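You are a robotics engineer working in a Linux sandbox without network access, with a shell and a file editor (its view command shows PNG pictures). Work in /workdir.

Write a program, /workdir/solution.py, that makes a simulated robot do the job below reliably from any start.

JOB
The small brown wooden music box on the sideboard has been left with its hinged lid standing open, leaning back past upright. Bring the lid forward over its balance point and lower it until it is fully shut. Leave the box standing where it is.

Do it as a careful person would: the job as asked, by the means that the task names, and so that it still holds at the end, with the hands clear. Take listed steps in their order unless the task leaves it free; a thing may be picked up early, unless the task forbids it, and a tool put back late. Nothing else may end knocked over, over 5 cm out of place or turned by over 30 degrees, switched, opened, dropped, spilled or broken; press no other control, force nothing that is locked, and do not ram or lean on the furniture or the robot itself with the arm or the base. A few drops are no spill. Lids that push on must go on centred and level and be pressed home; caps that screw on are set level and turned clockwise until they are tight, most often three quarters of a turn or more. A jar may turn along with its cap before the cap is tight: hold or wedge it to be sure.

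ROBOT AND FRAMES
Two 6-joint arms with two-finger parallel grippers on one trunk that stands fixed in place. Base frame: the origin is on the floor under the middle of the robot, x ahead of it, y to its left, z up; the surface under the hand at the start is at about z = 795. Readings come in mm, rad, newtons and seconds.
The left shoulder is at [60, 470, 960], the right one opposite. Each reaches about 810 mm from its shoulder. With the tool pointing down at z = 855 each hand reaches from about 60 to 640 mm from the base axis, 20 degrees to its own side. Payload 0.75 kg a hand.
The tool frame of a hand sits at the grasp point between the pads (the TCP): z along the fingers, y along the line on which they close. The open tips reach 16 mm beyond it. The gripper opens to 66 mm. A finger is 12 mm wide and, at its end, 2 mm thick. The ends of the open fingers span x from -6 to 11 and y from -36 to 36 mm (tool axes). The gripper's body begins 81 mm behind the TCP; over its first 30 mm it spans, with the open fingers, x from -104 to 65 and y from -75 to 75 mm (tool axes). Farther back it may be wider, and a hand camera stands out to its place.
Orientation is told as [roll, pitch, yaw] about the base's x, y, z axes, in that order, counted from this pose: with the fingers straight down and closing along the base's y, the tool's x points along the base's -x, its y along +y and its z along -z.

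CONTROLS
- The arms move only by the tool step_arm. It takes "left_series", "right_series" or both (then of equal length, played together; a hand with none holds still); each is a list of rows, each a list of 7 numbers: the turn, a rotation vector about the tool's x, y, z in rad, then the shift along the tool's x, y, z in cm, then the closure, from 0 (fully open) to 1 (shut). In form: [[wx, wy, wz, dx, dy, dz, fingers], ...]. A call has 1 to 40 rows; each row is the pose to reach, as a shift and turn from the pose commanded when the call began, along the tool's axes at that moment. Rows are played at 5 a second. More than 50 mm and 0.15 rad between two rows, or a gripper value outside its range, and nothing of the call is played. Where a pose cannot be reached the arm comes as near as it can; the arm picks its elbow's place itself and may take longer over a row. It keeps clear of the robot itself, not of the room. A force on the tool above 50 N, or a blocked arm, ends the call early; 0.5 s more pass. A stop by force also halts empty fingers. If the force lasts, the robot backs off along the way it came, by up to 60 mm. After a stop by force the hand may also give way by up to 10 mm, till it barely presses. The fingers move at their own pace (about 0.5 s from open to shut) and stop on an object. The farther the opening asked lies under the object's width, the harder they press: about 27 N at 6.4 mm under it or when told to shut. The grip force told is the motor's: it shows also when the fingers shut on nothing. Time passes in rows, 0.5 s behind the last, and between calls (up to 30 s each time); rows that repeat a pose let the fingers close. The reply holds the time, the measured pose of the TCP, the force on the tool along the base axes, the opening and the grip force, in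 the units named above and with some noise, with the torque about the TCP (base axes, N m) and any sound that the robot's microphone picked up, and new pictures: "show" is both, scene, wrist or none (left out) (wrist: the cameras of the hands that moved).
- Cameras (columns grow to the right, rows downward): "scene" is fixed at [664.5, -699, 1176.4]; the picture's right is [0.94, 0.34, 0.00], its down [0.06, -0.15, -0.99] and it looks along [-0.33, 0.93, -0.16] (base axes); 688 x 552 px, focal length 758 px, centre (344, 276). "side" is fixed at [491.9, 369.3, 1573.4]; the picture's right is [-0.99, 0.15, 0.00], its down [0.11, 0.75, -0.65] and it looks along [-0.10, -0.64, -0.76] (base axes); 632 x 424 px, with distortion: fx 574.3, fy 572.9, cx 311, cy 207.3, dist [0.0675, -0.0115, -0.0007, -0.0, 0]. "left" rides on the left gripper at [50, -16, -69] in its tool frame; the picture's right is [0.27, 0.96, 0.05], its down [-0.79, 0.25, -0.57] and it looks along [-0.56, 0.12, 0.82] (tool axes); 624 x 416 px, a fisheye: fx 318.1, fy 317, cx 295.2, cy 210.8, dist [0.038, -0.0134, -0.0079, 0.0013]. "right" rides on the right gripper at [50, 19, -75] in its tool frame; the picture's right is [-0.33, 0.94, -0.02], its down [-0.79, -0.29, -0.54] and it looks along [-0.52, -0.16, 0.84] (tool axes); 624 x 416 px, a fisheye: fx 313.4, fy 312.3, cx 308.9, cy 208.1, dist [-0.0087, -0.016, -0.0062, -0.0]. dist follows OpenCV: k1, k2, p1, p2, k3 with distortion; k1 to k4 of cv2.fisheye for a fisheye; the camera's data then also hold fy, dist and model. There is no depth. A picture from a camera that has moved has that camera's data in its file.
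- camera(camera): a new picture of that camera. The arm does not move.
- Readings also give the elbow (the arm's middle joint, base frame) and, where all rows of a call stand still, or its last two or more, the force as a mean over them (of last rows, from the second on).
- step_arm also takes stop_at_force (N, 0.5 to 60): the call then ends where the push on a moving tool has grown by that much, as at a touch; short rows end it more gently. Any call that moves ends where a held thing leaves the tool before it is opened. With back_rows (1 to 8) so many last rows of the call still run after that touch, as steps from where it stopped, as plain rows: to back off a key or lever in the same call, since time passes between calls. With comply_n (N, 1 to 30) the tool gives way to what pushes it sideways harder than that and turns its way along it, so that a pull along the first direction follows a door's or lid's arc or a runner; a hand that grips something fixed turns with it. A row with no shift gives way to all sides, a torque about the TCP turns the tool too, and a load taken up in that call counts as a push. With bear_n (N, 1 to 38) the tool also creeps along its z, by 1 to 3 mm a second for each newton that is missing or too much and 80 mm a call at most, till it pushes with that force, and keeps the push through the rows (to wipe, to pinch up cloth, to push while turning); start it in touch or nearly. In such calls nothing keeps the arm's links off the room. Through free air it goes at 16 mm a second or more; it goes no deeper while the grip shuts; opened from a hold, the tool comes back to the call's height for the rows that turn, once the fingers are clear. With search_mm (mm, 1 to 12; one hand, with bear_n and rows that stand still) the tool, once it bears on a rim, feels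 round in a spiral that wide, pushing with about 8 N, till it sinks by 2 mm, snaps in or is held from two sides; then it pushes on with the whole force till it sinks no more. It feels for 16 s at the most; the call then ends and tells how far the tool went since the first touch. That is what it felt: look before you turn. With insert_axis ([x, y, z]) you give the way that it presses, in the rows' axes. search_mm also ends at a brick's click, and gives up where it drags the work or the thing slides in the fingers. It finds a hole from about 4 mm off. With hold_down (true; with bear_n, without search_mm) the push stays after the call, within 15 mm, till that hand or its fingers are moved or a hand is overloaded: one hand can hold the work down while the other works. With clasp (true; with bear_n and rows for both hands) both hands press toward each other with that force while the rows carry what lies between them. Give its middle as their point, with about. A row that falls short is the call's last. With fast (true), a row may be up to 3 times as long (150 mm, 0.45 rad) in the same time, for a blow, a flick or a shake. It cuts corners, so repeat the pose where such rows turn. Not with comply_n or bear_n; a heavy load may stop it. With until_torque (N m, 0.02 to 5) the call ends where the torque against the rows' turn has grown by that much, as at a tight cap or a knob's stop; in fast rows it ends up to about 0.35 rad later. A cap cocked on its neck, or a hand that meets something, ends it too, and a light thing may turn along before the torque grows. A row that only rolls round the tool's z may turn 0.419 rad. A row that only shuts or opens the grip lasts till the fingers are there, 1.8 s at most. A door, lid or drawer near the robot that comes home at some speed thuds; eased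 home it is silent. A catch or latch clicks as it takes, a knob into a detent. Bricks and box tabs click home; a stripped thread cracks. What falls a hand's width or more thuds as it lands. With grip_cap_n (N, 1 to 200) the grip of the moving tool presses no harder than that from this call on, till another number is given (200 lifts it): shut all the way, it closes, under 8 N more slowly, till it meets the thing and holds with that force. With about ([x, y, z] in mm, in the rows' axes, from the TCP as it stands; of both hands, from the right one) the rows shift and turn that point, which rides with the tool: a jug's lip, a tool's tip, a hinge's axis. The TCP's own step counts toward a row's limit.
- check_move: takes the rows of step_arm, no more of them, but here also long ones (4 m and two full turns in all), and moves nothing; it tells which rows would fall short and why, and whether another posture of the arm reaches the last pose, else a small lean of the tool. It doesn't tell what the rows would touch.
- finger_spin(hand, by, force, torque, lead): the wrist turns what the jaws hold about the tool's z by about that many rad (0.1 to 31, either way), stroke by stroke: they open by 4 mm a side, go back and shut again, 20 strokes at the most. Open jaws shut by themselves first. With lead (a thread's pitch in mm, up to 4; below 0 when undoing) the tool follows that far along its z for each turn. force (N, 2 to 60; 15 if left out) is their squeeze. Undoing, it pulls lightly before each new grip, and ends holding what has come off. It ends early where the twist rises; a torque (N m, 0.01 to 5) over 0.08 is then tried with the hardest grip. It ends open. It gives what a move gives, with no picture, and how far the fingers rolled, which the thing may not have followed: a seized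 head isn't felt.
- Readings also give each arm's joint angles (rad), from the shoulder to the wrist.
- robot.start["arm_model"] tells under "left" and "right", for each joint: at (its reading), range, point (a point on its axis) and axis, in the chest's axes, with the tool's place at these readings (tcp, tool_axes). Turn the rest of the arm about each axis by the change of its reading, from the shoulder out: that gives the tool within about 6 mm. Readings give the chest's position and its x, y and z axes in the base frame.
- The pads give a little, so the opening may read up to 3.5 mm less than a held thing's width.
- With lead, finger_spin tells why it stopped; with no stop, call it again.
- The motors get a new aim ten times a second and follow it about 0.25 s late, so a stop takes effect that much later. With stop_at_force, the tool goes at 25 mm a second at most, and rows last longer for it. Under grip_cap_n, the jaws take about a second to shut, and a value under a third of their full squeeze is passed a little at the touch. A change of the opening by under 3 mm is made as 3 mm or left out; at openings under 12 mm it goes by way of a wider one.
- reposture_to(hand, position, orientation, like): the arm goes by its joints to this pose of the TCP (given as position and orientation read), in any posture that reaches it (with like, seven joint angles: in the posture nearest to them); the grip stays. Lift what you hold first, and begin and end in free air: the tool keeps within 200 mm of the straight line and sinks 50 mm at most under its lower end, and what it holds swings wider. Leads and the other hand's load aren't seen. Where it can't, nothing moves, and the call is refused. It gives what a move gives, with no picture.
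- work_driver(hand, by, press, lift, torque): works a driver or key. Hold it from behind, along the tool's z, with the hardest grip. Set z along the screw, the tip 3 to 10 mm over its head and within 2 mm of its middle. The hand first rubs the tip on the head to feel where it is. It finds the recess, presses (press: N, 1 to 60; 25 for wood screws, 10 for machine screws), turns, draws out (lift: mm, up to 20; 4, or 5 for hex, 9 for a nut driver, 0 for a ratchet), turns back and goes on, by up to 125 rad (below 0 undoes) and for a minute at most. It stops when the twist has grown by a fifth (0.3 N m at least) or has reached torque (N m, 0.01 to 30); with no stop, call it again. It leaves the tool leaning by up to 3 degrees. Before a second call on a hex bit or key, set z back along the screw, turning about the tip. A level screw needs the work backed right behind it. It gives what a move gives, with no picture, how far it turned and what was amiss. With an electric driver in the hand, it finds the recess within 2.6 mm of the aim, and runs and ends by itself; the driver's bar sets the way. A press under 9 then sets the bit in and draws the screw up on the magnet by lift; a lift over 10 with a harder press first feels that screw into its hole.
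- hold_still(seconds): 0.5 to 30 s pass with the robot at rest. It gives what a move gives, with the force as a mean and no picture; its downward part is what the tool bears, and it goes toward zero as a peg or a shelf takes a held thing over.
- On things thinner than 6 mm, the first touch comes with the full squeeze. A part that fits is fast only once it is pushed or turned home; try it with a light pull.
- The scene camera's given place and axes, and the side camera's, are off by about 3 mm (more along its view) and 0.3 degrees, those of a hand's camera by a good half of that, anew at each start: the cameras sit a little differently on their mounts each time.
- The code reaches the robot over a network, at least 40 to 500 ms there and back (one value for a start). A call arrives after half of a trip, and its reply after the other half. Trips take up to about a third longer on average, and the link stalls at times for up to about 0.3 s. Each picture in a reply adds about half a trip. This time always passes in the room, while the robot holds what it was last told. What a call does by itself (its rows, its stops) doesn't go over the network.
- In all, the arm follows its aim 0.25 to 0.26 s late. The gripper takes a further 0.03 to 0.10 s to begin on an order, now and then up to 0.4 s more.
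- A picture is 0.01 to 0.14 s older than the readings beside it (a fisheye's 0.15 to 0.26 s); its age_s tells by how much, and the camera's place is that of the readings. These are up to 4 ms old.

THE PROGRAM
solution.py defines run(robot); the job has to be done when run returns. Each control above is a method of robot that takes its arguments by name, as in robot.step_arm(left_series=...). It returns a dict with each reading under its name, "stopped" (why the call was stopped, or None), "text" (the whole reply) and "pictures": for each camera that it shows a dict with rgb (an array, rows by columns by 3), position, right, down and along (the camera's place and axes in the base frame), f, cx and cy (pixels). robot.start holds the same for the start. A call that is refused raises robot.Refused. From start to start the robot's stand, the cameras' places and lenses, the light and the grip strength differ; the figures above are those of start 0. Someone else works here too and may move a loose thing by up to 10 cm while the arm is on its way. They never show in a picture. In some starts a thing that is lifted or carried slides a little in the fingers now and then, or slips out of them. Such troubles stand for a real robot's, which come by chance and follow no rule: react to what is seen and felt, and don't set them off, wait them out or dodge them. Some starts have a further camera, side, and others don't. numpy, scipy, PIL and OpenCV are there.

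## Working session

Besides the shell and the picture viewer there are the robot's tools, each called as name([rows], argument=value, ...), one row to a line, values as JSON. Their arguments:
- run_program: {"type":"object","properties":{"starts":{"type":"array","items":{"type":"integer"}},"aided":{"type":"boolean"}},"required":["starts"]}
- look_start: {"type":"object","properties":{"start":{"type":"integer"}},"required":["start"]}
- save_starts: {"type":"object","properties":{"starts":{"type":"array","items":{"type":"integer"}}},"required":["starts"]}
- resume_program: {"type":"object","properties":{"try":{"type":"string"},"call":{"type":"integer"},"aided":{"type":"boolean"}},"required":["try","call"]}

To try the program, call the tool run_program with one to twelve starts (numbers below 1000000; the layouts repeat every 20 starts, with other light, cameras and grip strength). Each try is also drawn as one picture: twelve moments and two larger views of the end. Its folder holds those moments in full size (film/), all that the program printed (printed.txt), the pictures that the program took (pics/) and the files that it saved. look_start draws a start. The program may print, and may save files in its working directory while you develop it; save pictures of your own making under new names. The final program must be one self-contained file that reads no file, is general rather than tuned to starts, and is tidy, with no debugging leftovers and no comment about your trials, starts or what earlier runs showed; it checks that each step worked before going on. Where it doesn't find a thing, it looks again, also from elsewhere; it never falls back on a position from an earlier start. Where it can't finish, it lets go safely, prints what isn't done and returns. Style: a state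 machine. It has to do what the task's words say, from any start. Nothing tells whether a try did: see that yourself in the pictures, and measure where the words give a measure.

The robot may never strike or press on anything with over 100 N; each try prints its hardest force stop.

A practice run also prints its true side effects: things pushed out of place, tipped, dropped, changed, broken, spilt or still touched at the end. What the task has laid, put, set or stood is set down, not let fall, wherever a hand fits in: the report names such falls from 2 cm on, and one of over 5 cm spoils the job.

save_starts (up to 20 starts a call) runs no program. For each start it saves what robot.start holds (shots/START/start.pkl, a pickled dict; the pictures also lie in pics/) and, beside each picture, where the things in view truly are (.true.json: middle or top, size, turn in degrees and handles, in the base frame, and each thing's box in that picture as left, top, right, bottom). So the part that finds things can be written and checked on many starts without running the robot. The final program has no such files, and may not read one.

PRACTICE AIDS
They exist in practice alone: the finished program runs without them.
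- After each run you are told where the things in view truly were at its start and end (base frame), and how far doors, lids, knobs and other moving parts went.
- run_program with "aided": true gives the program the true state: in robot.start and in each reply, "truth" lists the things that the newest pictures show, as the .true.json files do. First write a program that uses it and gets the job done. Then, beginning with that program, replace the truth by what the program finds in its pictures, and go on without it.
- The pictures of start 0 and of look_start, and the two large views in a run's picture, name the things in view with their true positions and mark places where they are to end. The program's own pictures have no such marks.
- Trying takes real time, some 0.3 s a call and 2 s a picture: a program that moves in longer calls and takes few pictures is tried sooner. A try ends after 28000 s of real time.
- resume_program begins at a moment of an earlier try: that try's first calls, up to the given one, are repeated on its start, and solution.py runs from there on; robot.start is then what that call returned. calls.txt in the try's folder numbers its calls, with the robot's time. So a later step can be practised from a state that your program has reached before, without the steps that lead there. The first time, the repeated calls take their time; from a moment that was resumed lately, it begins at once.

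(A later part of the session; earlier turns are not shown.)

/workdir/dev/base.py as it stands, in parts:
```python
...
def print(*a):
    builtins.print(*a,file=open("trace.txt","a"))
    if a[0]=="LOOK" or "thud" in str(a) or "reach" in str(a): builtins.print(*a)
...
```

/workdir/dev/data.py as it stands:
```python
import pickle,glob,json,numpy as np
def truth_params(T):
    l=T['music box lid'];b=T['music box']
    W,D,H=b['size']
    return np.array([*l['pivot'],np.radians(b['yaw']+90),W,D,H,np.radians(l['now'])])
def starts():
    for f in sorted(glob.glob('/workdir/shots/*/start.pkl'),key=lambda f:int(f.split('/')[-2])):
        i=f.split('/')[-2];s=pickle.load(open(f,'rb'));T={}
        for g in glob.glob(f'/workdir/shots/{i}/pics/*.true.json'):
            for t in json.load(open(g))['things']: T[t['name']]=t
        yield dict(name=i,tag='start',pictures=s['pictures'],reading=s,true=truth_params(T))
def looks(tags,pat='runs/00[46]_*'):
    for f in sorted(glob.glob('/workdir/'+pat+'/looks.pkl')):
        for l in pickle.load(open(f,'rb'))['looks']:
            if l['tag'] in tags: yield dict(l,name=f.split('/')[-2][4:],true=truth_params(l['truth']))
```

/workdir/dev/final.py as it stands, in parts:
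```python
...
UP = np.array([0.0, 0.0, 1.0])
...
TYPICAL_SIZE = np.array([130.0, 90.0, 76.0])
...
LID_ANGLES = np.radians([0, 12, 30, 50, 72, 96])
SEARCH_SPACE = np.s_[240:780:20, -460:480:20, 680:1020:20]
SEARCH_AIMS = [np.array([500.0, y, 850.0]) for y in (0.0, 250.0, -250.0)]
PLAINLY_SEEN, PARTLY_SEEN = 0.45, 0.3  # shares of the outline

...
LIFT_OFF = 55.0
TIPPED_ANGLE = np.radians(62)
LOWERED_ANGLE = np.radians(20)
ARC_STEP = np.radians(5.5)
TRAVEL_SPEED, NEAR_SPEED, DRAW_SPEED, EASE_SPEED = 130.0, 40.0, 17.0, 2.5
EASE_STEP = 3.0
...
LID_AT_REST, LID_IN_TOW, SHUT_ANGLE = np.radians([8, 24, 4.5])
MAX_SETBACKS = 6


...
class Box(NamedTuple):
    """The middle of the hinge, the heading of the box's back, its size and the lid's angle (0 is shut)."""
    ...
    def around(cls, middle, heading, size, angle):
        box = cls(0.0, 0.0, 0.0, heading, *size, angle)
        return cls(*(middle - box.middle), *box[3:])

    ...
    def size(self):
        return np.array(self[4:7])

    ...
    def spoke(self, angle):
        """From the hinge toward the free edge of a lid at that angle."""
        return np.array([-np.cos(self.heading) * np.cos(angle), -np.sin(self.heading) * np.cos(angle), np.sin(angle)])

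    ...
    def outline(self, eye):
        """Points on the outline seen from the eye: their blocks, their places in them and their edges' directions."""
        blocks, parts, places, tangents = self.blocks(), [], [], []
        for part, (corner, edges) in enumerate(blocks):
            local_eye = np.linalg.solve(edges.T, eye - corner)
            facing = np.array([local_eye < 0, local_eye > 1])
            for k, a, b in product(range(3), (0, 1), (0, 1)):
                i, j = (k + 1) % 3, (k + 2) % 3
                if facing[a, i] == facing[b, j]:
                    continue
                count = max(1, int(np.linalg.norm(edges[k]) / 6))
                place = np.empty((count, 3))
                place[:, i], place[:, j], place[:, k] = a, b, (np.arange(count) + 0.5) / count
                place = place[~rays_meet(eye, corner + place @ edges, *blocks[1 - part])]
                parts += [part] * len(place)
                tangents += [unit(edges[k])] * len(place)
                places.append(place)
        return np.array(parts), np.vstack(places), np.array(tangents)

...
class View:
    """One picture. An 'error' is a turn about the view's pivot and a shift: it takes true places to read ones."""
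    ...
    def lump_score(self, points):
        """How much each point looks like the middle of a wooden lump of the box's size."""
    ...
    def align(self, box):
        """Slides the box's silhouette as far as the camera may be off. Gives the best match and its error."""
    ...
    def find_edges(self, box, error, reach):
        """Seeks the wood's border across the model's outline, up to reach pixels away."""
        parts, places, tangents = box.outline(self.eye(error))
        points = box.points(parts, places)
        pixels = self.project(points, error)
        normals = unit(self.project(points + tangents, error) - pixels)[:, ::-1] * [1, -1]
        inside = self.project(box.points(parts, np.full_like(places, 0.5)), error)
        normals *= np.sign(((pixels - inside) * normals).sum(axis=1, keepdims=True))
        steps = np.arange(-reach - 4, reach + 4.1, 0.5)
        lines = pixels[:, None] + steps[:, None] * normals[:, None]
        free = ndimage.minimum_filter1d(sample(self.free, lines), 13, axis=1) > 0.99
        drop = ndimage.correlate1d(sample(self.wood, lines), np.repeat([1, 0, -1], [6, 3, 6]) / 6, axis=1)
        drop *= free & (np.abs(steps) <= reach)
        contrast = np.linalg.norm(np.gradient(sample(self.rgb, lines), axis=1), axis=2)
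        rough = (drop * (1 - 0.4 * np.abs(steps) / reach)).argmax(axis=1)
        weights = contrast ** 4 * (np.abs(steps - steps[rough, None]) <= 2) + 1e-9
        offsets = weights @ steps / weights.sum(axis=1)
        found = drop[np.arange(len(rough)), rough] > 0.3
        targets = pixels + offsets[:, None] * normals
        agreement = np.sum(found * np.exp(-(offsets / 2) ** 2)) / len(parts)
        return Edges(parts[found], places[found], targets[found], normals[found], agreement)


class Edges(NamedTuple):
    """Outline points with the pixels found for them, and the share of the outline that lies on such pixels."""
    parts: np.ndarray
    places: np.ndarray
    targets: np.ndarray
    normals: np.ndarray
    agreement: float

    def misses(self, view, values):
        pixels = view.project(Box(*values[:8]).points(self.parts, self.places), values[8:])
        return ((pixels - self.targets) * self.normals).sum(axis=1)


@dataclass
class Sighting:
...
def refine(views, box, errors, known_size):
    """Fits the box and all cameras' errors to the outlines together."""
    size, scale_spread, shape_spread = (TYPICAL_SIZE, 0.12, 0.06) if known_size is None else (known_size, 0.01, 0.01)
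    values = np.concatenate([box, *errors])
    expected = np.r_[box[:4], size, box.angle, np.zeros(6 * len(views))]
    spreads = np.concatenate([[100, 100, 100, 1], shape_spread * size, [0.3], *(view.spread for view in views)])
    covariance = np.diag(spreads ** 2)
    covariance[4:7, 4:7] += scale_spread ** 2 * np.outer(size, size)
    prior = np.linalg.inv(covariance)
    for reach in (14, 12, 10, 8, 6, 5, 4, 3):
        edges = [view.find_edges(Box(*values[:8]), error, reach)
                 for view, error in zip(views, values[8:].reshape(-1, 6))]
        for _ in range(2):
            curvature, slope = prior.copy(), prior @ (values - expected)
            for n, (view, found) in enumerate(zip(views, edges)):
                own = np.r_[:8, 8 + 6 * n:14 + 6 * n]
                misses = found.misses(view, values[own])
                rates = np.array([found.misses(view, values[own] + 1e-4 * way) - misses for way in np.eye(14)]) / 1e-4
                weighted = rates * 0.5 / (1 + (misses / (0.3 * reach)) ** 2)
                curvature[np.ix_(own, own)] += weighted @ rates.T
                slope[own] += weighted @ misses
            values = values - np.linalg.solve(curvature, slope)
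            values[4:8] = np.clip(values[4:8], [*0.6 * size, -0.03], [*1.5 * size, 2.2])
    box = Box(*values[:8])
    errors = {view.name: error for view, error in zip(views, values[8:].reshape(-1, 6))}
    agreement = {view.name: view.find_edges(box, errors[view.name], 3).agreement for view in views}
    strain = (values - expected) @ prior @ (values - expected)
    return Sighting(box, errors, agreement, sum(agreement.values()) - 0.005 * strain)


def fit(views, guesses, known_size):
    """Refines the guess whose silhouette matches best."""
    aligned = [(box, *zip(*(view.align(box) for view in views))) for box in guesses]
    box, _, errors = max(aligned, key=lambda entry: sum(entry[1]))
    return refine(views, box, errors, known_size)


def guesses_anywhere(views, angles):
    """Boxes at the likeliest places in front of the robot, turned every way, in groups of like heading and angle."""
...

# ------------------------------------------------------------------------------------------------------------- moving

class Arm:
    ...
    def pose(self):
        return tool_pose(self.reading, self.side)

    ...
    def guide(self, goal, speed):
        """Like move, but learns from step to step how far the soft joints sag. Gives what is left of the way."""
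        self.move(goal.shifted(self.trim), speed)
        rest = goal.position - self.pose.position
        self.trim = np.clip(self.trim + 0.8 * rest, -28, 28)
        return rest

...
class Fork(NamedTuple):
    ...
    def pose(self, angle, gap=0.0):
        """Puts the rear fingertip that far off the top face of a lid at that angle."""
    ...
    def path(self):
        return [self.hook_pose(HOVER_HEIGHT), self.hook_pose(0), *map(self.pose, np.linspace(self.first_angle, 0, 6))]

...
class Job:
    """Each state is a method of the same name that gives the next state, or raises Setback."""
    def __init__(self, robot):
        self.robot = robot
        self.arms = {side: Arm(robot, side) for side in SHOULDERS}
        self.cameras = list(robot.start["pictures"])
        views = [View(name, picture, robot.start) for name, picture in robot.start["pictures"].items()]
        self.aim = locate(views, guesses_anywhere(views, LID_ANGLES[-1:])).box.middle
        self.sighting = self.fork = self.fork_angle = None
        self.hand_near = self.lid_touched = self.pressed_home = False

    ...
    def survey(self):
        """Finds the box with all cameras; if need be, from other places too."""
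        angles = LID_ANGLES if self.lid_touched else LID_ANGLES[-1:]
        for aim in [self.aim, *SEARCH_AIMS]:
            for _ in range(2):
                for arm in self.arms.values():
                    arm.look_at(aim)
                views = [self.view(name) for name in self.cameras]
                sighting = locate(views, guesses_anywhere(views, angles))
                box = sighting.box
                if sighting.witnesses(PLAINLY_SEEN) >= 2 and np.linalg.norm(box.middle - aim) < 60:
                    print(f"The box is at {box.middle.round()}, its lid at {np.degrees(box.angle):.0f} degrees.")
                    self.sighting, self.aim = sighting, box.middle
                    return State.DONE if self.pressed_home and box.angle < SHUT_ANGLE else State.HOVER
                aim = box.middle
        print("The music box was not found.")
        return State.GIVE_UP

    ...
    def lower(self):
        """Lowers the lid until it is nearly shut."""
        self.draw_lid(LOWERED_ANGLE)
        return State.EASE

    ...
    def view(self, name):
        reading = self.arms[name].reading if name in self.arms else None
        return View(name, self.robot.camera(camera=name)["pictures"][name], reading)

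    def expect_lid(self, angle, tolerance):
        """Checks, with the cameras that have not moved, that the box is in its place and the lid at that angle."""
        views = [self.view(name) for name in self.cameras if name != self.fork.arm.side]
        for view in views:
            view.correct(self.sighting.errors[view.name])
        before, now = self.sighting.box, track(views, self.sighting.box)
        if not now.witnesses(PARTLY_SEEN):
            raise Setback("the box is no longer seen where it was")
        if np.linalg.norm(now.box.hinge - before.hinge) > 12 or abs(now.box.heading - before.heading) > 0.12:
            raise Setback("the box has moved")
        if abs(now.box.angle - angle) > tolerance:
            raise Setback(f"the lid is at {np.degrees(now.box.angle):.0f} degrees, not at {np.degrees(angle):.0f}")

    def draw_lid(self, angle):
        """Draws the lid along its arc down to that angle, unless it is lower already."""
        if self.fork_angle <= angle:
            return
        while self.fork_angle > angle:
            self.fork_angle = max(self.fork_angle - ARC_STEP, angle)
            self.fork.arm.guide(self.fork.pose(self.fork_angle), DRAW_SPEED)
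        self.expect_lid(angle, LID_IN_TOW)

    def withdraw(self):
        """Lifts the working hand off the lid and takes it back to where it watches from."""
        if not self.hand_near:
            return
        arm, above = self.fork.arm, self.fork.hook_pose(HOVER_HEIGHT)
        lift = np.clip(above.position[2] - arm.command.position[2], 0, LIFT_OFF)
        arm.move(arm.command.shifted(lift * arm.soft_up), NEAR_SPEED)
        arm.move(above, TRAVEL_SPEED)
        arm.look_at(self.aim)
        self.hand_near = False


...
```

```bash
cd /workdir && python3 - <<'EOF'
s=open('/workdir/dev/final.py').read()
def rep(a,b):
    global s
    assert s.count(a)==1,(s.count(a),a)
    s=s.replace(a,b)
rep('''        return Edges(parts[found], places[found], targets[found], normals[found], agreement)
''','''        length = OUTLINE_SPACING * len(parts) / (2 * box.size.sum())
        return Edges(parts[found], places[found], targets[found], normals[found], agreement, length)
''')
rep('''    """Outline points with the pixels found for them, and the share of the outline that lies on such pixels."""
''','''    """Outline points with the pixels found for them."""
''')
rep('''    normals: np.ndarray
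    agreement: float
''','''    normals: np.ndarray
    agreement: float  # the share of the outline that lies on such pixels
    length: float  # of the whole outline, against the box's size

    @property
    def evidence(self):
        """A longer outline explains more, so that an open box's body does not pass for a shut box."""
        return self.agreement * self.length ** 0.7
''')
rep("int(np.linalg.norm(edges[k]) / 6)","int(np.linalg.norm(edges[k]) / OUTLINE_SPACING)")
rep('''    agreement = {view.name: view.find_edges(box, errors[view.name], 3).agreement for view in views}
''','''    edges = {view.name: view.find_edges(box, errors[view.name], 3) for view in views}
''')
rep('''    return Sighting(box, errors, agreement, sum(agreement.values()) - 0.005 * strain)
''','''    score = sum(found.evidence for found in edges.values()) - 0.005 * strain
    return Sighting(box, errors, {name: found.agreement for name, found in edges.items()}, score)
''')
rep("PLAINLY_SEEN, PARTLY","OUTLINE_SPACING = 6.0\nPLAINLY_SEEN, PARTLY")
a=s.index("def fit(views");b=s.index("# ------------------------------------------------------------------------------------------------------------- moving")
s=s[:a]+'''def fit(views, guesses, known_size=None):
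    """Refines the guess whose silhouette matches best."""
    aligned = [(box, *zip(*(view.align(box) for view in views))) for box in guesses]
    box, _, errors = max(aligned, key=lambda entry: sum(entry[1]))
    return refine(views, box, errors, known_size)


def locate(views, angles):
    """Tries boxes with their lids at these angles, turned every way, at the likeliest places in front of the robot."""
    grid = np.moveaxis(np.mgrid[SEARCH_SPACE], 0, -1).astype(float)
    lumps = sum(view.lump_score(grid.reshape(-1, 3)) for view in views).reshape(grid.shape[:3])
    peaks = lumps == ndimage.maximum_filter(lumps, 5)
    middles = grid[peaks][np.argsort(-lumps[peaks])[:5]]
    groups = [[Box.around(middle, heading, TYPICAL_SIZE, angle) for middle, heading in product(middles, headings)]
              for headings in np.radians(np.arange(-180, 180, 15)).reshape(-1, 2) for angle in angles]
    best = sorted((fit(views, guesses) for guesses in groups), key=lambda sighting: sighting.score)[-3:]
    return max(best + [fit(views, [sighting.box]) for sighting in best], key=lambda sighting: sighting.score)


def track(views, box):
    """Finds a known box again near its place, with the lid at any angle. In a close call the box's own angle wins."""
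    sightings = [fit(views, [box._replace(angle=angle)], box.size) for angle in (box.angle, *LID_ANGLES)]
    return max(sightings, key=lambda sighting: sighting.score - min((sighting.box.angle - box.angle) ** 2, 0.25))


'''+s[b:]
rep("locate(views, guesses_anywhere(views, LID_ANGLES[-1:]))","locate(views, LID_ANGLES[-1:])")
rep("locate(views, guesses_anywhere(views, angles))","locate(views, angles)")
rep('''        before, now = self.sighting.box, track(views, self.sighting.box)
''','''        expected = self.sighting.box._replace(angle=angle)
        now = track(views, expected)
''')
rep('''        if np.linalg.norm(now.box.hinge - before.hinge) > 12 or abs(now.box.heading - before.heading) > 0.12:
''','''        shift, turn = np.linalg.norm((now.box.hinge - expected.hinge)[:2]), abs(now.box.heading - expected.heading)
        if shift > BOX_SHIFT or turn > BOX_TURN:
''')
rep('''not at {np.degrees(angle):.0f}")
''','''not at {np.degrees(angle):.0f}")
        self.lid_angle = now.box.angle
''')
a=s.index("    def draw_lid");b=s.index("    def withdraw")
s=s[:a]+'''    def draw_lid(self, angle):
        """Draws the lid along its arc down to that angle; the hand stops earlier if the lid was seen to run ahead."""
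        if self.lid_angle <= angle:
            return
        goal = angle + max(self.fork_angle - self.lid_angle, 0)
        while self.fork_angle > goal:
            self.fork_angle = max(self.fork_angle - ARC_STEP, goal)
            self.fork.arm.guide(self.fork.pose(self.fork_angle), DRAW_SPEED)
        self.expect_lid(angle, LID_IN_TOW)

'''+s[b:]
rep('''        self.draw_lid(LOWERED_ANGLE)
''','''        self.draw_lid(HALFWAY_ANGLE)
        self.draw_lid(LOWERED_ANGLE)
''')
rep('''TIPPED_ANGLE = np.radians(62)
LOWERED_ANGLE = np.radians(20)
''','''TIPPED_ANGLE, HALFWAY_ANGLE, LOWERED_ANGLE = np.radians([62, 36, 15])
''')
rep("self.sighting = self.fork = self.fork_angle = None","self.sighting = self.fork = self.fork_angle = self.lid_angle = None")
rep('''MAX_SETBACKS = 6
''','''# How far the box may be seen from its place (mm, rad) before the stroke is planned anew.
BOX_SHIFT, BOX_TURN = 12.0, np.radians(7)

MAX_SETBACKS = 6
''')
rep("130.0, 40.0, 17.0, 2.5","130.0, 40.0, 17.0, 1.0")
open('/workdir/dev/final.py','w').write(s)
EOF
cat > dev/tstart.py <<'EOF'
import sys,time;sys.path.insert(0,'dev')
from data import *
from final import *
np.set_printoptions(suppress=True,precision=1,linewidth=200)
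drop=sys.argv[1:];D=[]
for l in [*starts(),*looks(['survey'])]:
    views=[View(c,p,l['reading']) for c,p in l['pictures'].items() if c not in drop]
    s=locate(views,LID_ANGLES[-1:]);d=np.array(s.box)-l['true'];d[[3,7]]=(np.degrees(d[[3,7]])+180)%360-180
    if l['tag']=='survey': D.append(d)
    if np.linalg.norm(d[:3])>(40 if l['tag']=='start' else 12): print(l['name'],l['tag'],d,' '.join('%s %.2f'%(k[:2],a) for k,a in s.agreement.items()))
print(np.mean(D,0),np.std(D,0))
EOF
(OMP_NUM_THREADS=1 python3 dev/tstart.py > /tmp/a.txt &  OMP_NUM_THREADS=1 python3 dev/tstart.py side > /tmp/b.txt; wait); cat /tmp/a.txt; echo; cat /tmp/b.txt
cat > dev/faults.py <<'EOF'
_hover=Job.hover
def hover(self):
    n=getattr(self,'n',0); self.n=n+1
    if n: return _hover(self)
    T={t['name']:t for t in self.robot.start['truth']}
    kind=FAULTS[round(T['music box']['yaw'])]; b=self.sighting.box; print('FAULT',kind)
    d={'moved':70*b.axis+50*b.spoke(0),'nudged':25*b.spoke(0),'ontop':42*b.spoke(0),'high':50*UP,'front':-30*b.spoke(0),'aside':45*b.axis*np.sign(b.heading+.2),'low':-22*UP}[kind]
    wrong=Box(*(b.hinge+d),*b[3:]); self.sighting.box=wrong
    if kind in('moved','nudged'): return _hover(self)
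    e=self.expect_lid
    def ex(a,t): self.sighting.box=b; self.expect_lid=e; e(a,t)
    self.expect_lid=ex
    return _hover(self)
Job.hover=hover
FAULTS={-111:'moved',-145:'ontop',-107:'high',-98:'front',-64:'aside',-148:'nudged',-52:'low'}
EOF
(cat dev/final.py dev/wrap.py dev/faults.py; echo "DROP=()") > solution.py; python3 -c "import solution"; awk 'length>120' dev/final.py
```

```text
[ 0.9 -0.8 -1.5  0.1 -1.7 -0.2 -1.5 -0.2] [2.  3.1 3.2 0.3 0.6 0.8 0.8 0.5]

14 start [-247.3  271.9 -152.8   18.   -42.1  -37.3  -20.2  -16.8] sc 0.24 ri 0.29 le 0.32
17 start [ 29.8 -77.6  61.4  -0.  -20.3 -15.1 -11.5  -0.6] sc 0.79 ri 0.10 le 0.22
18 start [-24.1 -22.9 -57.3  89.7 -26.1  -7.5  -4.5   1.5] sc 0.60 ri 0.14 le 0.43
138 start [ 205.  -201.4  -38.8  -46.8   20.5   -1.6    4.1    2. ] sc 0.32 ri 0.30 le 0.00
start38 survey [  8.4 -10.4   2.9  -0.4  -1.6  -1.3  -2.9  -0. ] sc 0.59 ri 0.95 le 0.73
[ 0.5 -0.8 -2.8  0.1 -1.7 -0.1 -1.7 -0.2] [3.3 3.5 4.4 0.5 0.8 1.  0.9 0.4]
```

run_program(starts=[200,203,207,210,215,202,205], aided=true)

```text
start 200: the program ran to its end; ended at 155 s after 88 calls; force stops 0; side effects: none; picture: runs/012_start200/film.png
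truly, at the start (base frame, mm): music box lid middle [566.0, -66.0, 927.0], turned to 100.0 degrees (shut 0.0, open 100.0); music box crank middle [491.0, -143.0, 824.0], turned to 0.0 degrees (shut 0.0, open 360.0); music box drum middle [525.0, -51.0, 847.0], turned to 0.0 degrees (shut 0.0, open 360.0); music box middle [509.0, -45.0, 835.0], turned -111.0 degrees; framed print middle [620.0, 316.0, 901.0], turned -59.0 degrees
truly, at the end (base frame, mm): music box lid middle [504.0, -44.0, 882.0], turned to -0.0 degrees (shut 0.0, open 100.0); music box crank middle [489.0, -144.0, 824.0], turned to -0.0 degrees (shut 0.0, open 360.0); framed print middle [620.0, 316.0, 901.0], turned -59.0 degrees; music box middle [508.0, -46.0, 835.0], turned -111.0 degrees
truly, parts that move: music box lid turns from 0 (shut) to 100 (open) degrees: 100 at the start, -0 to 100 on the way, -0 at the end; music box crank turns from 0 (shut) to 360 (open) degrees: 0 at the start, 0 to 0 on the way, -0 at the end; music box drum turns from 0 (shut) to 360 (open) degrees: 0 at the start, -0.1 to 0 on the way, -0.1 at the end; east sideboard drawer slides from 0 (shut) to 297 (open) mm: 0 at the start, 0 to 0 on the way, 0 at the end
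The box is at [528. -52. 884.], its lid at 100 degrees.
FAULT moved
HOVER: the box has moved
The box is at [528. -52. 884.], its lid at 100 degrees.
right lean 35.0 cams 4
Done: the lid is shut.

start 203: the program ran to its end; ended at 163 s after 111 calls; force stops 0; side effects: none; picture: runs/012_start203/film.png
truly, at the start (base frame, mm): music box lid middle [550.0, -66.0, 947.0], turned to 92.9 degrees (shut 0.0, open 100.0); music box crank middle [446.0, -92.0, 842.0], turned to -0.0 degrees (shut 0.0, open 360.0); music box drum middle [529.0, -35.0, 864.0], turned to 0.0 degrees (shut 0.0, open 360.0); music box middle [518.0, -20.0, 853.0], turned -145.0 degrees; framed print middle [645.0, 345.0, 921.0], turned -35.0 degrees; east sideboard drawer middle [487.0, -60.0, 696.0], slid to 0.0 (shut 0.0, open 300.0)
truly, at the end (base frame, mm): music box lid middle [516.0, -16.0, 899.0], turned to -0.0 degrees (shut 0.0, open 100.0); music box crank middle [446.0, -92.0, 842.0], turned to 0.0 degrees (shut 0.0, open 360.0); music box middle [518.0, -20.0, 853.0], turned -145.0 degrees; framed print middle [645.0, 345.0, 921.0], turned -35.0 degrees
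truly, parts that move: music box lid turns from 0 (shut) to 100 (open) degrees: 92.9 at the start, -0 to 93.8 on the way, -0 at the end; music box crank turns from 0 (shut) to 360 (open) degrees: -0 at the start, -0 to -0 on the way, 0 at the end; music box drum turns from 0 (shut) to 360 (open) degrees: 0 at the start, -0.1 to 0 on the way, -0.1 at the end; east sideboard drawer slides from 0 (shut) to 300 (open) mm: 0 at the start, 0 to 0 on the way, 0 at the end
The box is at [527. -35. 898.], its lid at 93 degrees.
FAULT ontop
right lean 30.0 cams 4
TIP: the lid is at 94 degrees, not at 62
The box is at [527. -35. 898.], its lid at 94 degrees.
right lean 30.0 cams 4
Done: the lid is shut.

start 207: the program ran to its end; ended at 174 s after 114 calls; force stops 0; side effects: none; picture: runs/012_start207/film.png
truly, at the start (base frame, mm): music box lid middle [498.0, -52.0, 831.0], turned to 100.0 degrees (shut 0.0, open 100.0); music box crank middle [433.0, -126.0, 739.0], turned to 0.0 degrees (shut 0.0, open 360.0); music box drum middle [460.0, -40.0, 759.0], turned to 0.0 degrees (shut 0.0, open 360.0); music box middle [445.0, -35.0, 749.0], turned -107.0 degrees; framed print middle [527.0, 290.0, 810.0], turned -38.0 degrees; east sideboard drawer middle [401.0, -74.0, 609.0], slid to 0.0 (shut 0.0, open 268.0)
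truly, at the end (base frame, mm): music box lid middle [441.0, -34.0, 789.0], turned to -0.0 degrees (shut 0.0, open 100.0); framed print middle [527.0, 290.0, 810.0], turned -38.0 degrees; music box crank middle [433.0, -126.0, 739.0], turned to -0.0 degrees (shut 0.0, open 360.0); music box middle [445.0, -35.0, 749.0], turned -107.0 degrees
truly, parts that move: music box lid turns from 0 (shut) to 100 (open) degrees: 100 at the start, -0 to 100 on the way, -0 at the end; music box crank turns from 0 (shut) to 360 (open) degrees: 0 at the start, 0 to 0 on the way, -0 at the end; music box drum turns from 0 (shut) to 360 (open) degrees: 0 at the start, 0 to 0 on the way, -0 at the end; east sideboard drawer slides from 0 (shut) to 268 (open) mm: 0 at the start, 0 to 0 on the way, 0 at the end
The box is at [460. -37. 787.], its lid at 100 degrees.
FAULT high
right lean 15.0 cams 4
TIP: the lid is at 100 degrees, not at 62
The box is at [460. -37. 786.], its lid at 100 degrees.
right lean 10.0 cams 4
Done: the lid is shut.

start 210: the program ran to its end; ended at 107 s after 72 calls; force stops 0; side effects: none; picture: runs/012_start210/film.png
truly, at the start (base frame, mm): music box lid middle [502.0, 6.0, 911.0], turned to 100.0 degrees (shut 0.0, open 100.0); music box crank middle [443.0, -86.0, 808.0], turned to 0.0 degrees (shut 0.0, open 360.0); music box drum middle [458.0, 12.0, 831.0], turned to 0.0 degrees (shut 0.0, open 360.0); framed print middle [562.0, 357.0, 883.0], turned -63.0 degrees; music box middle [441.0, 15.0, 820.0], turned -98.0 degrees; preserve jar lid middle [654.0, 219.0, 874.0], turned 163.0 degrees; preserve jar middle [654.0, 219.0, 829.0], turned 163.0 degrees
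truly, at the end (base frame, mm): music box lid middle [437.0, 15.0, 866.0], turned to -0.0 degrees (shut 0.0, open 100.0); music box crank middle [446.0, -87.0, 808.0], turned to -0.0 degrees (shut 0.0, open 360.0); framed print middle [562.0, 357.0, 883.0], turned -63.0 degrees; music box middle [442.0, 14.0, 820.0], turned -98.0 degrees; preserve jar lid middle [654.0, 219.0, 874.0], turned 163.0 degrees
truly, parts that move: music box lid turns from 0 (shut) to 100 (open) degrees: 100 at the start, -0 to 100 on the way, -0 at the end; music box crank turns from 0 (shut) to 360 (open) degrees: 0 at the start, 0 to 0 on the way, -0 at the end; music box drum turns from 0 (shut) to 360 (open) degrees: 0 at the start, 0 to 0 on the way, -0 at the end; east sideboard drawer slides from 0 (shut) to 290 (open) mm: 0 at the start, 0 to 0 on the way, 0 at the end
The box is at [455.  13. 864.], its lid at 100 degrees.
FAULT front
right lean 40.0 cams 4
ease ['heard: thud']
Done: the lid is shut.

start 215: the program ran to its end; ended at 191 s after 113 calls; force stops 0; side effects: none; picture: runs/012_start215/film.png
truly, at the start (base frame, mm): music box lid middle [500.0, -15.0, 850.0], turned to 100.0 degrees (shut 0.0, open 100.0); music box drum middle [463.0, -33.0, 775.0], turned to 0.0 degrees (shut 0.0, open 360.0); music box crank middle [504.0, -115.0, 754.0], turned to 0.0 degrees (shut 0.0, open 360.0); music box middle [449.0, -40.0, 765.0], turned -64.0 degrees; preserve jar lid middle [600.0, -330.0, 836.0], turned 158.0 degrees; preserve jar middle [600.0, -330.0, 783.0], turned 158.0 degrees; framed print middle [525.0, 299.0, 825.0], turned -129.0 degrees
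truly, at the end (base frame, mm): music box lid middle [446.0, -43.0, 808.0], turned to -0.0 degrees (shut 0.0, open 100.0); framed print middle [525.0, 299.0, 825.0], turned -129.0 degrees; music box drum middle [465.0, -35.0, 775.0], turned to 0.0 degrees (shut 0.0, open 360.0); music box crank middle [504.0, -118.0, 754.0], turned to -0.0 degrees (shut 0.0, open 360.0); music box middle [450.0, -42.0, 765.0], turned -65.0 degrees; preserve jar lid middle [600.0, -330.0, 836.0], turned 158.0 degrees; preserve jar middle [600.0, -330.0, 783.0], turned 158.0 degrees
truly, parts that move: music box lid turns from 0 (shut) to 100 (open) degrees: 100 at the start, -0 to 100 on the way, -0 at the end; music box drum turns from 0 (shut) to 360 (open) degrees: 0 at the start, 0 to 0 on the way, 0 at the end; music box crank turns from 0 (shut) to 360 (open) degrees: 0 at the start, 0 to 0 on the way, -0 at the end
The box is at [462. -35. 804.], its lid at 100 degrees.
FAULT aside
left lean 10.0 cams 4
TIP: the lid is at 96 degrees, not at 62
The box is at [462. -37. 801.], its lid at 95 degrees.
left lean 25.0 cams 4
Done: the lid is shut.

start 202: the program ran to its end; ended at 110 s after 83 calls; force stops 0; side effects: none; picture: runs/012_start202/film.png
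truly, at the start (base frame, mm): music box lid middle [485.0, -51.0, 944.0], turned to 100.0 degrees (shut 0.0, open 100.0); music box drum middle [461.0, -12.0, 862.0], turned to 0.0 degrees (shut 0.0, open 360.0); music box crank middle [372.0, -67.0, 838.0], turned to -0.0 degrees (shut 0.0, open 360.0); music box middle [451.0, 3.0, 850.0], turned -148.0 degrees; framed print middle [581.0, 358.0, 917.0], turned -114.0 degrees; juice bottle middle [671.0, 139.0, 941.0], turned 30.0 degrees; east sideboard drawer middle [421.0, -43.0, 692.0], slid to 0.0 (shut 0.0, open 299.0)
truly, at the end (base frame, mm): music box lid middle [449.0, 7.0, 897.0], turned to -0.0 degrees (shut 0.0, open 100.0); music box crank middle [372.0, -67.0, 838.0], turned to 0.0 degrees (shut 0.0, open 360.0); music box middle [451.0, 3.0, 850.0], turned -148.0 degrees; framed print middle [581.0, 358.0, 917.0], turned -114.0 degrees; juice bottle middle [671.0, 139.0, 941.0], turned 30.0 degrees
truly, parts that move: music box lid turns from 0 (shut) to 100 (open) degrees: 100 at the start, -0 to 100 on the way, -0 at the end; music box drum turns from 0 (shut) to 360 (open) degrees: 0 at the start, 0 to 0 on the way, -0 at the end; music box crank turns from 0 (shut) to 360 (open) degrees: -0 at the start, -0 to -0 on the way, 0 at the end; east sideboard drawer slides from 0 (shut) to 299 (open) mm: 0 at the start, 0 to 0 on the way, 0 at the end
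The box is at [461. -12. 894.], its lid at 101 degrees.
FAULT nudged
HOVER: the box has moved
The box is at [460. -12. 894.], its lid at 100 degrees.
right lean 20.0 cams 4
Done: the lid is shut.

start 205: the program ran to its end; ended at 103 s after 65 calls; force stops 0; side effects: none; picture: runs/012_start205/film.png
truly, at the start (base frame, mm): music box lid middle [510.0, 60.0, 836.0], turned to 100.0 degrees (shut 0.0, open 100.0); framed print middle [510.0, 349.0, 814.0], turned -79.0 degrees; music box drum middle [480.0, 36.0, 765.0], turned to 0.0 degrees (shut 0.0, open 360.0); music box middle [467.0, 26.0, 755.0], turned -52.0 degrees; music box crank middle [534.0, -33.0, 745.0], turned to 0.0 degrees (shut 0.0, open 360.0); preserve jar lid middle [646.0, -262.0, 806.0], turned 78.0 degrees; east sideboard drawer middle [438.0, -28.0, 615.0], slid to 0.0 (shut 0.0, open 266.0); preserve jar middle [646.0, -262.0, 765.0], turned 78.0 degrees
truly, at the end (base frame, mm): music box lid middle [464.0, 24.0, 796.0], turned to -0.0 degrees (shut 0.0, open 100.0); framed print middle [510.0, 349.0, 814.0], turned -79.0 degrees; music box drum middle [480.0, 36.0, 765.0], turned to 0.0 degrees (shut 0.0, open 360.0); music box middle [467.0, 26.0, 755.0], turned -52.0 degrees; music box crank middle [534.0, -33.0, 745.0], turned to -0.0 degrees (shut 0.0, open 360.0); preserve jar lid middle [646.0, -262.0, 806.0], turned 78.0 degrees
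truly, parts that move: music box lid turns from 0 (shut) to 100 (open) degrees: 100 at the start, -0 to 100 on the way, -0 at the end; music box drum turns from 0 (shut) to 360 (open) degrees: 0 at the start, 0 to 0 on the way, 0 at the end; music box crank turns from 0 (shut) to 360 (open) degrees: 0 at the start, 0 to 0 on the way, -0 at the end; east sideboard drawer slides from 0 (shut) to 266 (open) mm: 0 at the start, 0 to 0 on the way, 0 at the end
The box is at [476.  32. 790.], its lid at 100 degrees.
FAULT low
left lean 10.0 cams 4
Done: the lid is shut.
```

```bash
cd /workdir && cp dev/final.py solution.py && sed -n 1,95p solution.py && echo ... && sed -n '/^class Edges/,$p' solution.py
```

```text
"""Shut the lid of the music box.

A model of the box is fitted to the pictures of all cameras. One hand then straddles the lid's top edge with open
fingers, and the rear finger draws the lid along its arc, eases it home and presses it lightly. The other hand watches.
"""
from contextlib import suppress
from dataclasses import dataclass
from enum import Enum, auto
from itertools import product
from typing import NamedTuple

import cv2
import numpy as np
from scipy import ndimage
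from scipy.spatial.transform import Rotation

UP = np.array([0.0, 0.0, 1.0])

# The robot (mm, s).
SHOULDERS = {"left": np.array([60.0, 470.0, 960.0]), "right": np.array([60.0, -470.0, 960.0])}
EASY_REACH = 570.0  # from shoulder to wrist, with the elbow still bent
ROW_TIME = 0.2
ROW_TURN = 0.12
ROWS_PER_CALL = 40

# The hand, in tool axes (mm).
TOOL_DOWN = np.diag([-1.0, 1.0, -1.0])
WRIST = np.array([0.0, 0.0, -200.0])
GUNSIGHT = np.array([14.0, 0.0, 16.0])  # the hand's camera has a clear view past this point
TIP_REACH = 16.0
TIP_SPREAD = 34.0
FINGER_HULL = np.array([[x, y, z] for xs, ys, z in (((-3, 7), (32, 37), 17), ((-28, 34), (32, 60), -50))
                        for x in xs for y in ys], float)

# The box (mm). Its size is only a first guess for the fit.
TYPICAL_SIZE = np.array([130.0, 90.0, 76.0])
LID_THICKNESS = 8.0
LID_OVERHANG_FRONT = 7.5
LID_OVERHANG_SIDE = 2.0
HINGE_GAP = 1.5

# The search (mm, rad).
VIEW_STANDOFF, VIEW_HEIGHT = 310.0, 340.0
LID_ANGLES = np.radians([0, 12, 30, 50, 72, 96])
SEARCH_SPACE = np.s_[240:780:20, -460:480:20, 680:1020:20]
SEARCH_AIMS = [np.array([500.0, y, 850.0]) for y in (0.0, 250.0, -250.0)]
OUTLINE_SPACING = 6.0
PLAINLY_SEEN, PARTLY_SEEN = 0.45, 0.3  # shares of the outline

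# How far a camera may be from where it is said to be: turn (rad) and shift (mm).
FIXED_CAMERA_SPREAD = np.repeat([np.radians(0.3), 3.0], 3)
HAND_CAMERA_SPREAD = np.repeat([np.radians(3.0), 5.0], 3)
CORRECTED_CAMERA_SPREAD = np.repeat([np.radians(0.1), 0.5], 3)

# The stroke (mm, rad, mm/s, N).
FORK_ANGLE = np.radians(85)  # the fingers stay parallel to a lid at this angle
LEANS = np.radians(np.arange(10, 60, 5))
TOUCH_INSET = 30.0  # from the lid's free edge
TOUCH_ASIDE = 0.29  # share of the width from the lid's middle, where its knob is
HOOK_GAP = 32.0
HOVER_HEIGHT = 65.0
LIFT_OFF = 55.0
TIPPED_ANGLE, HALFWAY_ANGLE, LOWERED_ANGLE = np.radians([62, 36, 15])
ARC_STEP = np.radians(5.5)
TRAVEL_SPEED, NEAR_SPEED, DRAW_SPEED, EASE_SPEED = 130.0, 40.0, 17.0, 1.0
EASE_STEP = 3.0
PRESS_FORCE = 11.0

# How far the lid may be seen from the angle expected: untouched, under the finger and shut.
LID_AT_REST, LID_IN_TOW, SHUT_ANGLE = np.radians([8, 24, 4.5])
# How far the box may be seen from its place (mm, rad) before the stroke is planned anew.
BOX_SHIFT, BOX_TURN = 12.0, np.radians(7)

MAX_SETBACKS = 6


class Setback(Exception):
    """A step did not work."""


class Pose(NamedTuple):
    position: np.ndarray
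    axes: np.ndarray

    def shifted(self, shift):
        return Pose(self.position + shift, self.axes)


def tool_pose(reading, side):
    axes = Rotation.from_euler("xyz", reading[f"{side}_orientation"]).as_matrix() @ TOOL_DOWN
    return Pose(np.array(reading[f"{side}_position"], float), axes)


def unit(v):
    return v / np.linalg.norm(v, axis=-1, keepdims=True)
...
class Edges(NamedTuple):
    """Outline points with the pixels found for them."""
    parts: np.ndarray
    places: np.ndarray
    targets: np.ndarray
    normals: np.ndarray
    agreement: float  # the share of the outline that lies on such pixels
    length: float  # of the whole outline, against the box's size

    @property
    def evidence(self):
        """A longer outline explains more, so that an open box's body does not pass for a shut box."""
        return self.agreement * self.length ** 0.7

    def misses(self, view, values):
        pixels = view.project(Box(*values[:8]).points(self.parts, self.places), values[8:])
        return ((pixels - self.targets) * self.normals).sum(axis=1)


@dataclass
class Sighting:
    box: Box
    errors: dict
    agreement: dict
    score: float

    def witnesses(self, share):
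        """How many cameras show more than that share of the outline."""
        return sum(agreement > share for agreement in self.agreement.values())


def refine(views, box, errors, known_size):
    """Fits the box and all cameras' errors to the outlines together."""
    size, scale_spread, shape_spread = (TYPICAL_SIZE, 0.12, 0.06) if known_size is None else (known_size, 0.01, 0.01)
    values = np.concatenate([box, *errors])
    expected = np.r_[box[:4], size, box.angle, np.zeros(6 * len(views))]
    spreads = np.concatenate([[100, 100, 100, 1], shape_spread * size, [0.3], *(view.spread for view in views)])
    covariance = np.diag(spreads ** 2)
    covariance[4:7, 4:7] += scale_spread ** 2 * np.outer(size, size)
    prior = np.linalg.inv(covariance)
    for reach in (14, 12, 10, 8, 6, 5, 4, 3):
        edges = [view.find_edges(Box(*values[:8]), error, reach)
                 for view, error in zip(views, values[8:].reshape(-1, 6))]
        for _ in range(2):
            curvature, slope = prior.copy(), prior @ (values - expected)
            for n, (view, found) in enumerate(zip(views, edges)):
                own = np.r_[:8, 8 + 6 * n:14 + 6 * n]
                misses = found.misses(view, values[own])
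                rates = np.array([found.misses(view, values[own] + 1e-4 * way) - misses for way in np.eye(14)]) / 1e-4
                weighted = rates * 0.5 / (1 + (misses / (0.3 * reach)) ** 2)
                curvature[np.ix_(own, own)] += weighted @ rates.T
                slope[own] += weighted @ misses
            values = values - np.linalg.solve(curvature, slope)
            values[4:8] = np.clip(values[4:8], [*0.6 * size, -0.03], [*1.5 * size, 2.2])
    box = Box(*values[:8])
    errors = {view.name: error for view, error in zip(views, values[8:].reshape(-1, 6))}
    edges = {view.name: view.find_edges(box, errors[view.name], 3) for view in views}
    strain = (values - expected) @ prior @ (values - expected)
    score = sum(found.evidence for found in edges.values()) - 0.005 * strain
    return Sighting(box, errors, {name: found.agreement for name, found in edges.items()}, score)


def fit(views, guesses, known_size=None):
    """Refines the guess whose silhouette matches best."""
    aligned = [(box, *zip(*(view.align(box) for view in views))) for box in guesses]
    box, _, errors = max(aligned, key=lambda entry: sum(entry[1]))
    return refine(views, box, errors, known_size)


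def locate(views, angles):
    """Tries boxes with their lids at these angles, turned every way, at the likeliest places in front of the robot."""
    grid = np.moveaxis(np.mgrid[SEARCH_SPACE], 0, -1).astype(float)
    lumps = sum(view.lump_score(grid.reshape(-1, 3)) for view in views).reshape(grid.shape[:3])
    peaks = lumps == ndimage.maximum_filter(lumps, 5)
    middles = grid[peaks][np.argsort(-lumps[peaks])[:5]]
    groups = [[Box.around(middle, heading, TYPICAL_SIZE, angle) for middle, heading in product(middles, headings)]
              for headings in np.radians(np.arange(-180, 180, 15)).reshape(-1, 2) for angle in angles]
    best = sorted((fit(views, guesses) for guesses in groups), key=lambda sighting: sighting.score)[-3:]
    return max(best + [fit(views, [sighting.box]) for sighting in best], key=lambda sighting: sighting.score)


def track(views, box):
    """Finds a known box again near its place, with the lid at any angle. In a close call the box's own angle wins."""
    sightings = [fit(views, [box._replace(angle=angle)], box.size) for angle in (box.angle, *LID_ANGLES)]
    return max(sightings, key=lambda sighting: sighting.score - min((sighting.box.angle - box.angle) ** 2, 0.25))


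# ------------------------------------------------------------------------------------------------------------- moving

class Arm:
    """Moves one hand, always with open fingers."""

    def __init__(self, robot, side):
        self.robot, self.side, self.shoulder = robot, side, SHOULDERS[side]
        self.reading = robot.start
        self.command = self.pose
        self.trim = np.zeros(3)
        eye = np.array(robot.start["pictures"][side]["position"], float)
        self.camera = (eye - self.pose.position) @ self.pose.axes
        self.safe_eye_height = eye[2]

    @property
    def pose(self):
        return tool_pose(self.reading, self.side)

    @property
    def upward_force(self):
        return self.reading[f"{self.side}_ft_force"][2]

    @property
    def soft_up(self):
        """Upward around the shoulder. The arm gives that way, so a push along it drags nothing sideways."""
        outward = unit(self.pose.position - self.shoulder)
        return unit(UP - outward * outward[2])

    def stretch(self, pose):
        return np.linalg.norm(pose.position + pose.axes @ WRIST - self.shoulder)

    def series(self, poses):
        position, axes = self.command
        rows = [np.r_[Rotation.from_matrix(axes.T @ pose.axes).as_rotvec(), (pose.position - position) @ axes / 10, 0]
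                for pose in poses]
        return {f"{self.side}_series": np.array(rows).tolist()}

    def can_reach(self, poses):
        return "every row is in reach" in self.robot.check_move(**self.series(poses))["text"]

    def move(self, goal, speed):
        """Goes straight to the goal and comes to rest."""
        position, axes = self.command
        shift, turn = goal.position - position, Rotation.from_matrix(axes.T @ goal.axes).as_rotvec()
        count = max(1, round(np.linalg.norm(shift) / (speed * ROW_TIME)), np.ceil(np.linalg.norm(turn) / ROW_TURN))
        poses = [Pose(position + share * shift, axes @ Rotation.from_rotvec(share * turn).as_matrix())
                 for share in np.arange(1, count + 1) / count] + [goal]
        for first in range(0, len(poses), ROWS_PER_CALL):
            part = poses[first:first + ROWS_PER_CALL]
            self.reading = self.robot.step_arm(**self.series(part))
            self.command = part[-1]
            if self.reading["stopped"] or "out of reach" in self.reading["text"]:
                self.command = self.pose
                raise Setback(f"the {self.side} arm stopped short: {self.reading['stopped'] or 'out of reach'}")

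    def guide(self, goal, speed):
        """Like move, but learns from step to step how far the soft joints sag. Gives what is left of the way."""
        self.move(goal.shifted(self.trim), speed)
        rest = goal.position - self.pose.position
        self.trim = np.clip(self.trim + 0.8 * rest, -28, 28)
        return rest

    def look_at(self, target):
        """Aims the hand's camera at the target from well above, on the arm's own side and within easy reach."""
        level = (target - self.shoulder) * [1, 1, 0]
        for outreach in np.linspace(max(np.linalg.norm(level) - VIEW_STANDOFF, 200), 200, 15):
            eye = self.shoulder + outreach * unit(level)
            eye[2] = np.clip(target[2] + VIEW_HEIGHT, self.safe_eye_height, self.safe_eye_height + 120)
            turn, _ = Rotation.align_vectors([unit(target - eye), np.cross(UP, unit(level))],
                                             [unit(GUNSIGHT - self.camera), [0, 1, 0]], weights=[1000, 1])
            pose = Pose(eye - turn.apply(self.camera), turn.as_matrix())
            if self.stretch(pose) < EASY_REACH:
                break
        self.move(pose, TRAVEL_SPEED)


class Fork(NamedTuple):
    """An open hand astride the lid, beside the knob, leaning along the hinge toward its own side."""
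    arm: Arm
    box: Box
    lean: float

    def pose(self, angle, gap=0.0):
        """Puts the rear fingertip that far off the top face of a lid at that angle."""
        box = self.box
        aside = box.axis * np.sign(box.axis[1] * self.arm.shoulder[1])
        x = np.cos(self.lean) * aside - np.sin(self.lean) * box.spoke(FORK_ANGLE)
        z = -np.sin(self.lean) * aside - np.cos(self.lean) * box.spoke(FORK_ANGLE)
        tip = (box.hinge + (box.lid_length - TOUCH_INSET) * box.spoke(angle)
               + (LID_THICKNESS + gap) * box.outward(angle) + TOUCH_ASIDE * box.width * aside)
        return Pose(tip - TIP_REACH * z - TIP_SPREAD * box.outward(FORK_ANGLE), np.c_[x, np.cross(z, x), z])

    @property
    def first_angle(self):
        return max(self.box.angle, LOWERED_ANGLE)

    def hook_pose(self, height):
        return self.pose(self.first_angle, HOOK_GAP).shifted(height * UP)

    @property
    def path(self):
        return [self.hook_pose(HOVER_HEIGHT), self.hook_pose(0), *map(self.pose, np.linspace(self.first_angle, 0, 6))]

    @property
    def effort(self):
        """Ranks forks: within easy reach first, then as upright as may be, to stay above the things around."""
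        stretch = max(map(self.arm.stretch, self.path))
        return max(stretch, EASY_REACH), self.lean, stretch


# ------------------------------------------------------------------------------------------------------------ the job

class State(Enum):
    SURVEY = auto()
    HOVER = auto()
    HOOK = auto()
    TIP = auto()
    LOWER = auto()
    EASE = auto()
    VERIFY = auto()
    BACK_OFF = auto()
    GIVE_UP = auto()
    DONE = auto()
    NOT_DONE = auto()


class Job:
    """Each state is a method of the same name that gives the next state, or raises Setback."""

    def __init__(self, robot):
        self.robot = robot
        self.arms = {side: Arm(robot, side) for side in SHOULDERS}
        self.cameras = list(robot.start["pictures"])
        views = [View(name, picture, robot.start) for name, picture in robot.start["pictures"].items()]
        self.aim = locate(views, LID_ANGLES[-1:]).box.middle
        self.sighting = self.fork = self.fork_angle = self.lid_angle = None
        self.hand_near = self.lid_touched = self.pressed_home = False

    def run(self):
        state, setbacks = State.SURVEY, 0
        while state not in (State.DONE, State.NOT_DONE):
            try:
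                state = getattr(self, state.name.lower())()
            except (Setback, self.robot.Refused) as setback:
                print(f"{state.name}: {setback}")
                setbacks += 1
                state = State.BACK_OFF if setbacks < MAX_SETBACKS else State.GIVE_UP
        print("Done: the lid is shut." if state is State.DONE else "Not done: the lid could not be seen to be shut.")

    def survey(self):
        """Finds the box with all cameras; if need be, from other places too."""
        angles = LID_ANGLES if self.lid_touched else LID_ANGLES[-1:]
        for aim in [self.aim, *SEARCH_AIMS]:
            for _ in range(2):
                for arm in self.arms.values():
                    arm.look_at(aim)
                views = [self.view(name) for name in self.cameras]
                sighting = locate(views, angles)
                box = sighting.box
                if sighting.witnesses(PLAINLY_SEEN) >= 2 and np.linalg.norm(box.middle - aim) < 60:
                    print(f"The box is at {box.middle.round()}, its lid at {np.degrees(box.angle):.0f} degrees.")
                    self.sighting, self.aim = sighting, box.middle
                    return State.DONE if self.pressed_home and box.angle < SHUT_ANGLE else State.HOVER
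                aim = box.middle
        print("The music box was not found.")
        return State.GIVE_UP

    def hover(self):
        """Brings the better placed hand over the lid."""
        forks = [Fork(arm, self.sighting.box, lean) for arm, lean in product(self.arms.values(), LEANS)]
        forks.sort(key=lambda fork: fork.effort)
        self.fork = next((fork for fork in forks if fork.arm.can_reach(fork.path)), None)
        if self.fork is None:
            raise Setback("neither hand reaches the lid")
        self.hand_near, self.pressed_home = True, False
        self.fork.arm.move(self.fork.hook_pose(HOVER_HEIGHT), TRAVEL_SPEED)
        self.expect_lid(self.fork.box.angle, LID_AT_REST)
        return State.HOOK

    def hook(self):
        """Lowers the open fingers on both sides of the lid."""
        arm = self.fork.arm
        arm.trim = np.zeros(3)
        for height in np.linspace(HOVER_HEIGHT, 0, 9):
            rest = arm.guide(self.fork.hook_pose(height), NEAR_SPEED)
            if rest[2] < -4 and arm.upward_force > PRESS_FORCE:
                raise Setback("the fingers met something on their way down")
        self.expect_lid(self.fork.box.angle, LID_AT_REST)
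        return State.TIP

    def tip(self):
        """Brings the lid forward over its balance point."""
        self.lid_touched, self.fork_angle = True, self.fork.first_angle
        for gap in np.linspace(HOOK_GAP, 0, 7)[1:]:
            self.fork.arm.guide(self.fork.pose(self.fork_angle, gap), DRAW_SPEED)
        self.draw_lid(TIPPED_ANGLE)
        return State.LOWER

    def lower(self):
        """Lowers the lid until it is nearly shut."""
        self.draw_lid(HALFWAY_ANGLE)
        self.draw_lid(LOWERED_ANGLE)
        return State.EASE

    def ease(self):
        """Creeps down until the lid, lying on the box, holds the finger up."""
        arm, shut_height = self.fork.arm, self.fork.pose(0.0).position[2]
        down, heights = -arm.soft_up, [np.inf] * 3 + [arm.pose.position[2]]
        while heights[-1] > shut_height - 25:
            arm.move(arm.command.shifted(EASE_STEP * down), EASE_SPEED)
            heights.append(arm.pose.position[2])
            pressing = heights[-3] - heights[-1] < 1 and arm.upward_force > PRESS_FORCE
            if pressing or heights[-5] - heights[-1] < 1.5:
                self.pressed_home = True
                return State.VERIFY
        raise Setback("the finger did not feel the lid come home")

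    def verify(self):
        """Takes the hand away and looks whether the lid stays shut."""
        self.withdraw()
        self.expect_lid(0.0, SHUT_ANGLE)
        return State.DONE

    def back_off(self):
        self.withdraw()
        return State.SURVEY

    def give_up(self):
        with suppress(Setback, self.robot.Refused):
            self.withdraw()
        return State.NOT_DONE

    def view(self, name):
        reading = self.arms[name].reading if name in self.arms else None
        return View(name, self.robot.camera(camera=name)["pictures"][name], reading)

    def expect_lid(self, angle, tolerance):
        """Checks, with the cameras that have not moved, that the box is in its place and the lid at that angle."""
        views = [self.view(name) for name in self.cameras if name != self.fork.arm.side]
        for view in views:
            view.correct(self.sighting.errors[view.name])
        expected = self.sighting.box._replace(angle=angle)
        now = track(views, expected)
        if not now.witnesses(PARTLY_SEEN):
            raise Setback("the box is no longer seen where it was")
        shift, turn = np.linalg.norm((now.box.hinge - expected.hinge)[:2]), abs(now.box.heading - expected.heading)
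        if shift > BOX_SHIFT or turn > BOX_TURN:
            raise Setback("the box has moved")
        if abs(now.box.angle - angle) > tolerance:
            raise Setback(f"the lid is at {np.degrees(now.box.angle):.0f} degrees, not at {np.degrees(angle):.0f}")
        self.lid_angle = now.box.angle

    def draw_lid(self, angle):
        """Draws the lid along its arc down to that angle; the hand stops earlier if the lid was seen to run ahead."""
        if self.lid_angle <= angle:
            return
        goal = angle + max(self.fork_angle - self.lid_angle, 0)
        while self.fork_angle > goal:
            self.fork_angle = max(self.fork_angle - ARC_STEP, goal)
            self.fork.arm.guide(self.fork.pose(self.fork_angle), DRAW_SPEED)
        self.expect_lid(angle, LID_IN_TOW)

    def withdraw(self):
        """Lifts the working hand off the lid and takes it back to where it watches from."""
        if not self.hand_near:
            return
        arm, above = self.fork.arm, self.fork.hook_pose(HOVER_HEIGHT)
        lift = np.clip(above.position[2] - arm.command.position[2], 0, LIFT_OFF)
        arm.move(arm.command.shifted(lift * arm.soft_up), NEAR_SPEED)
        arm.move(above, TRAVEL_SPEED)
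        arm.look_at(self.aim)
        self.hand_near = False


def run(robot):
    Job(robot).run()
```

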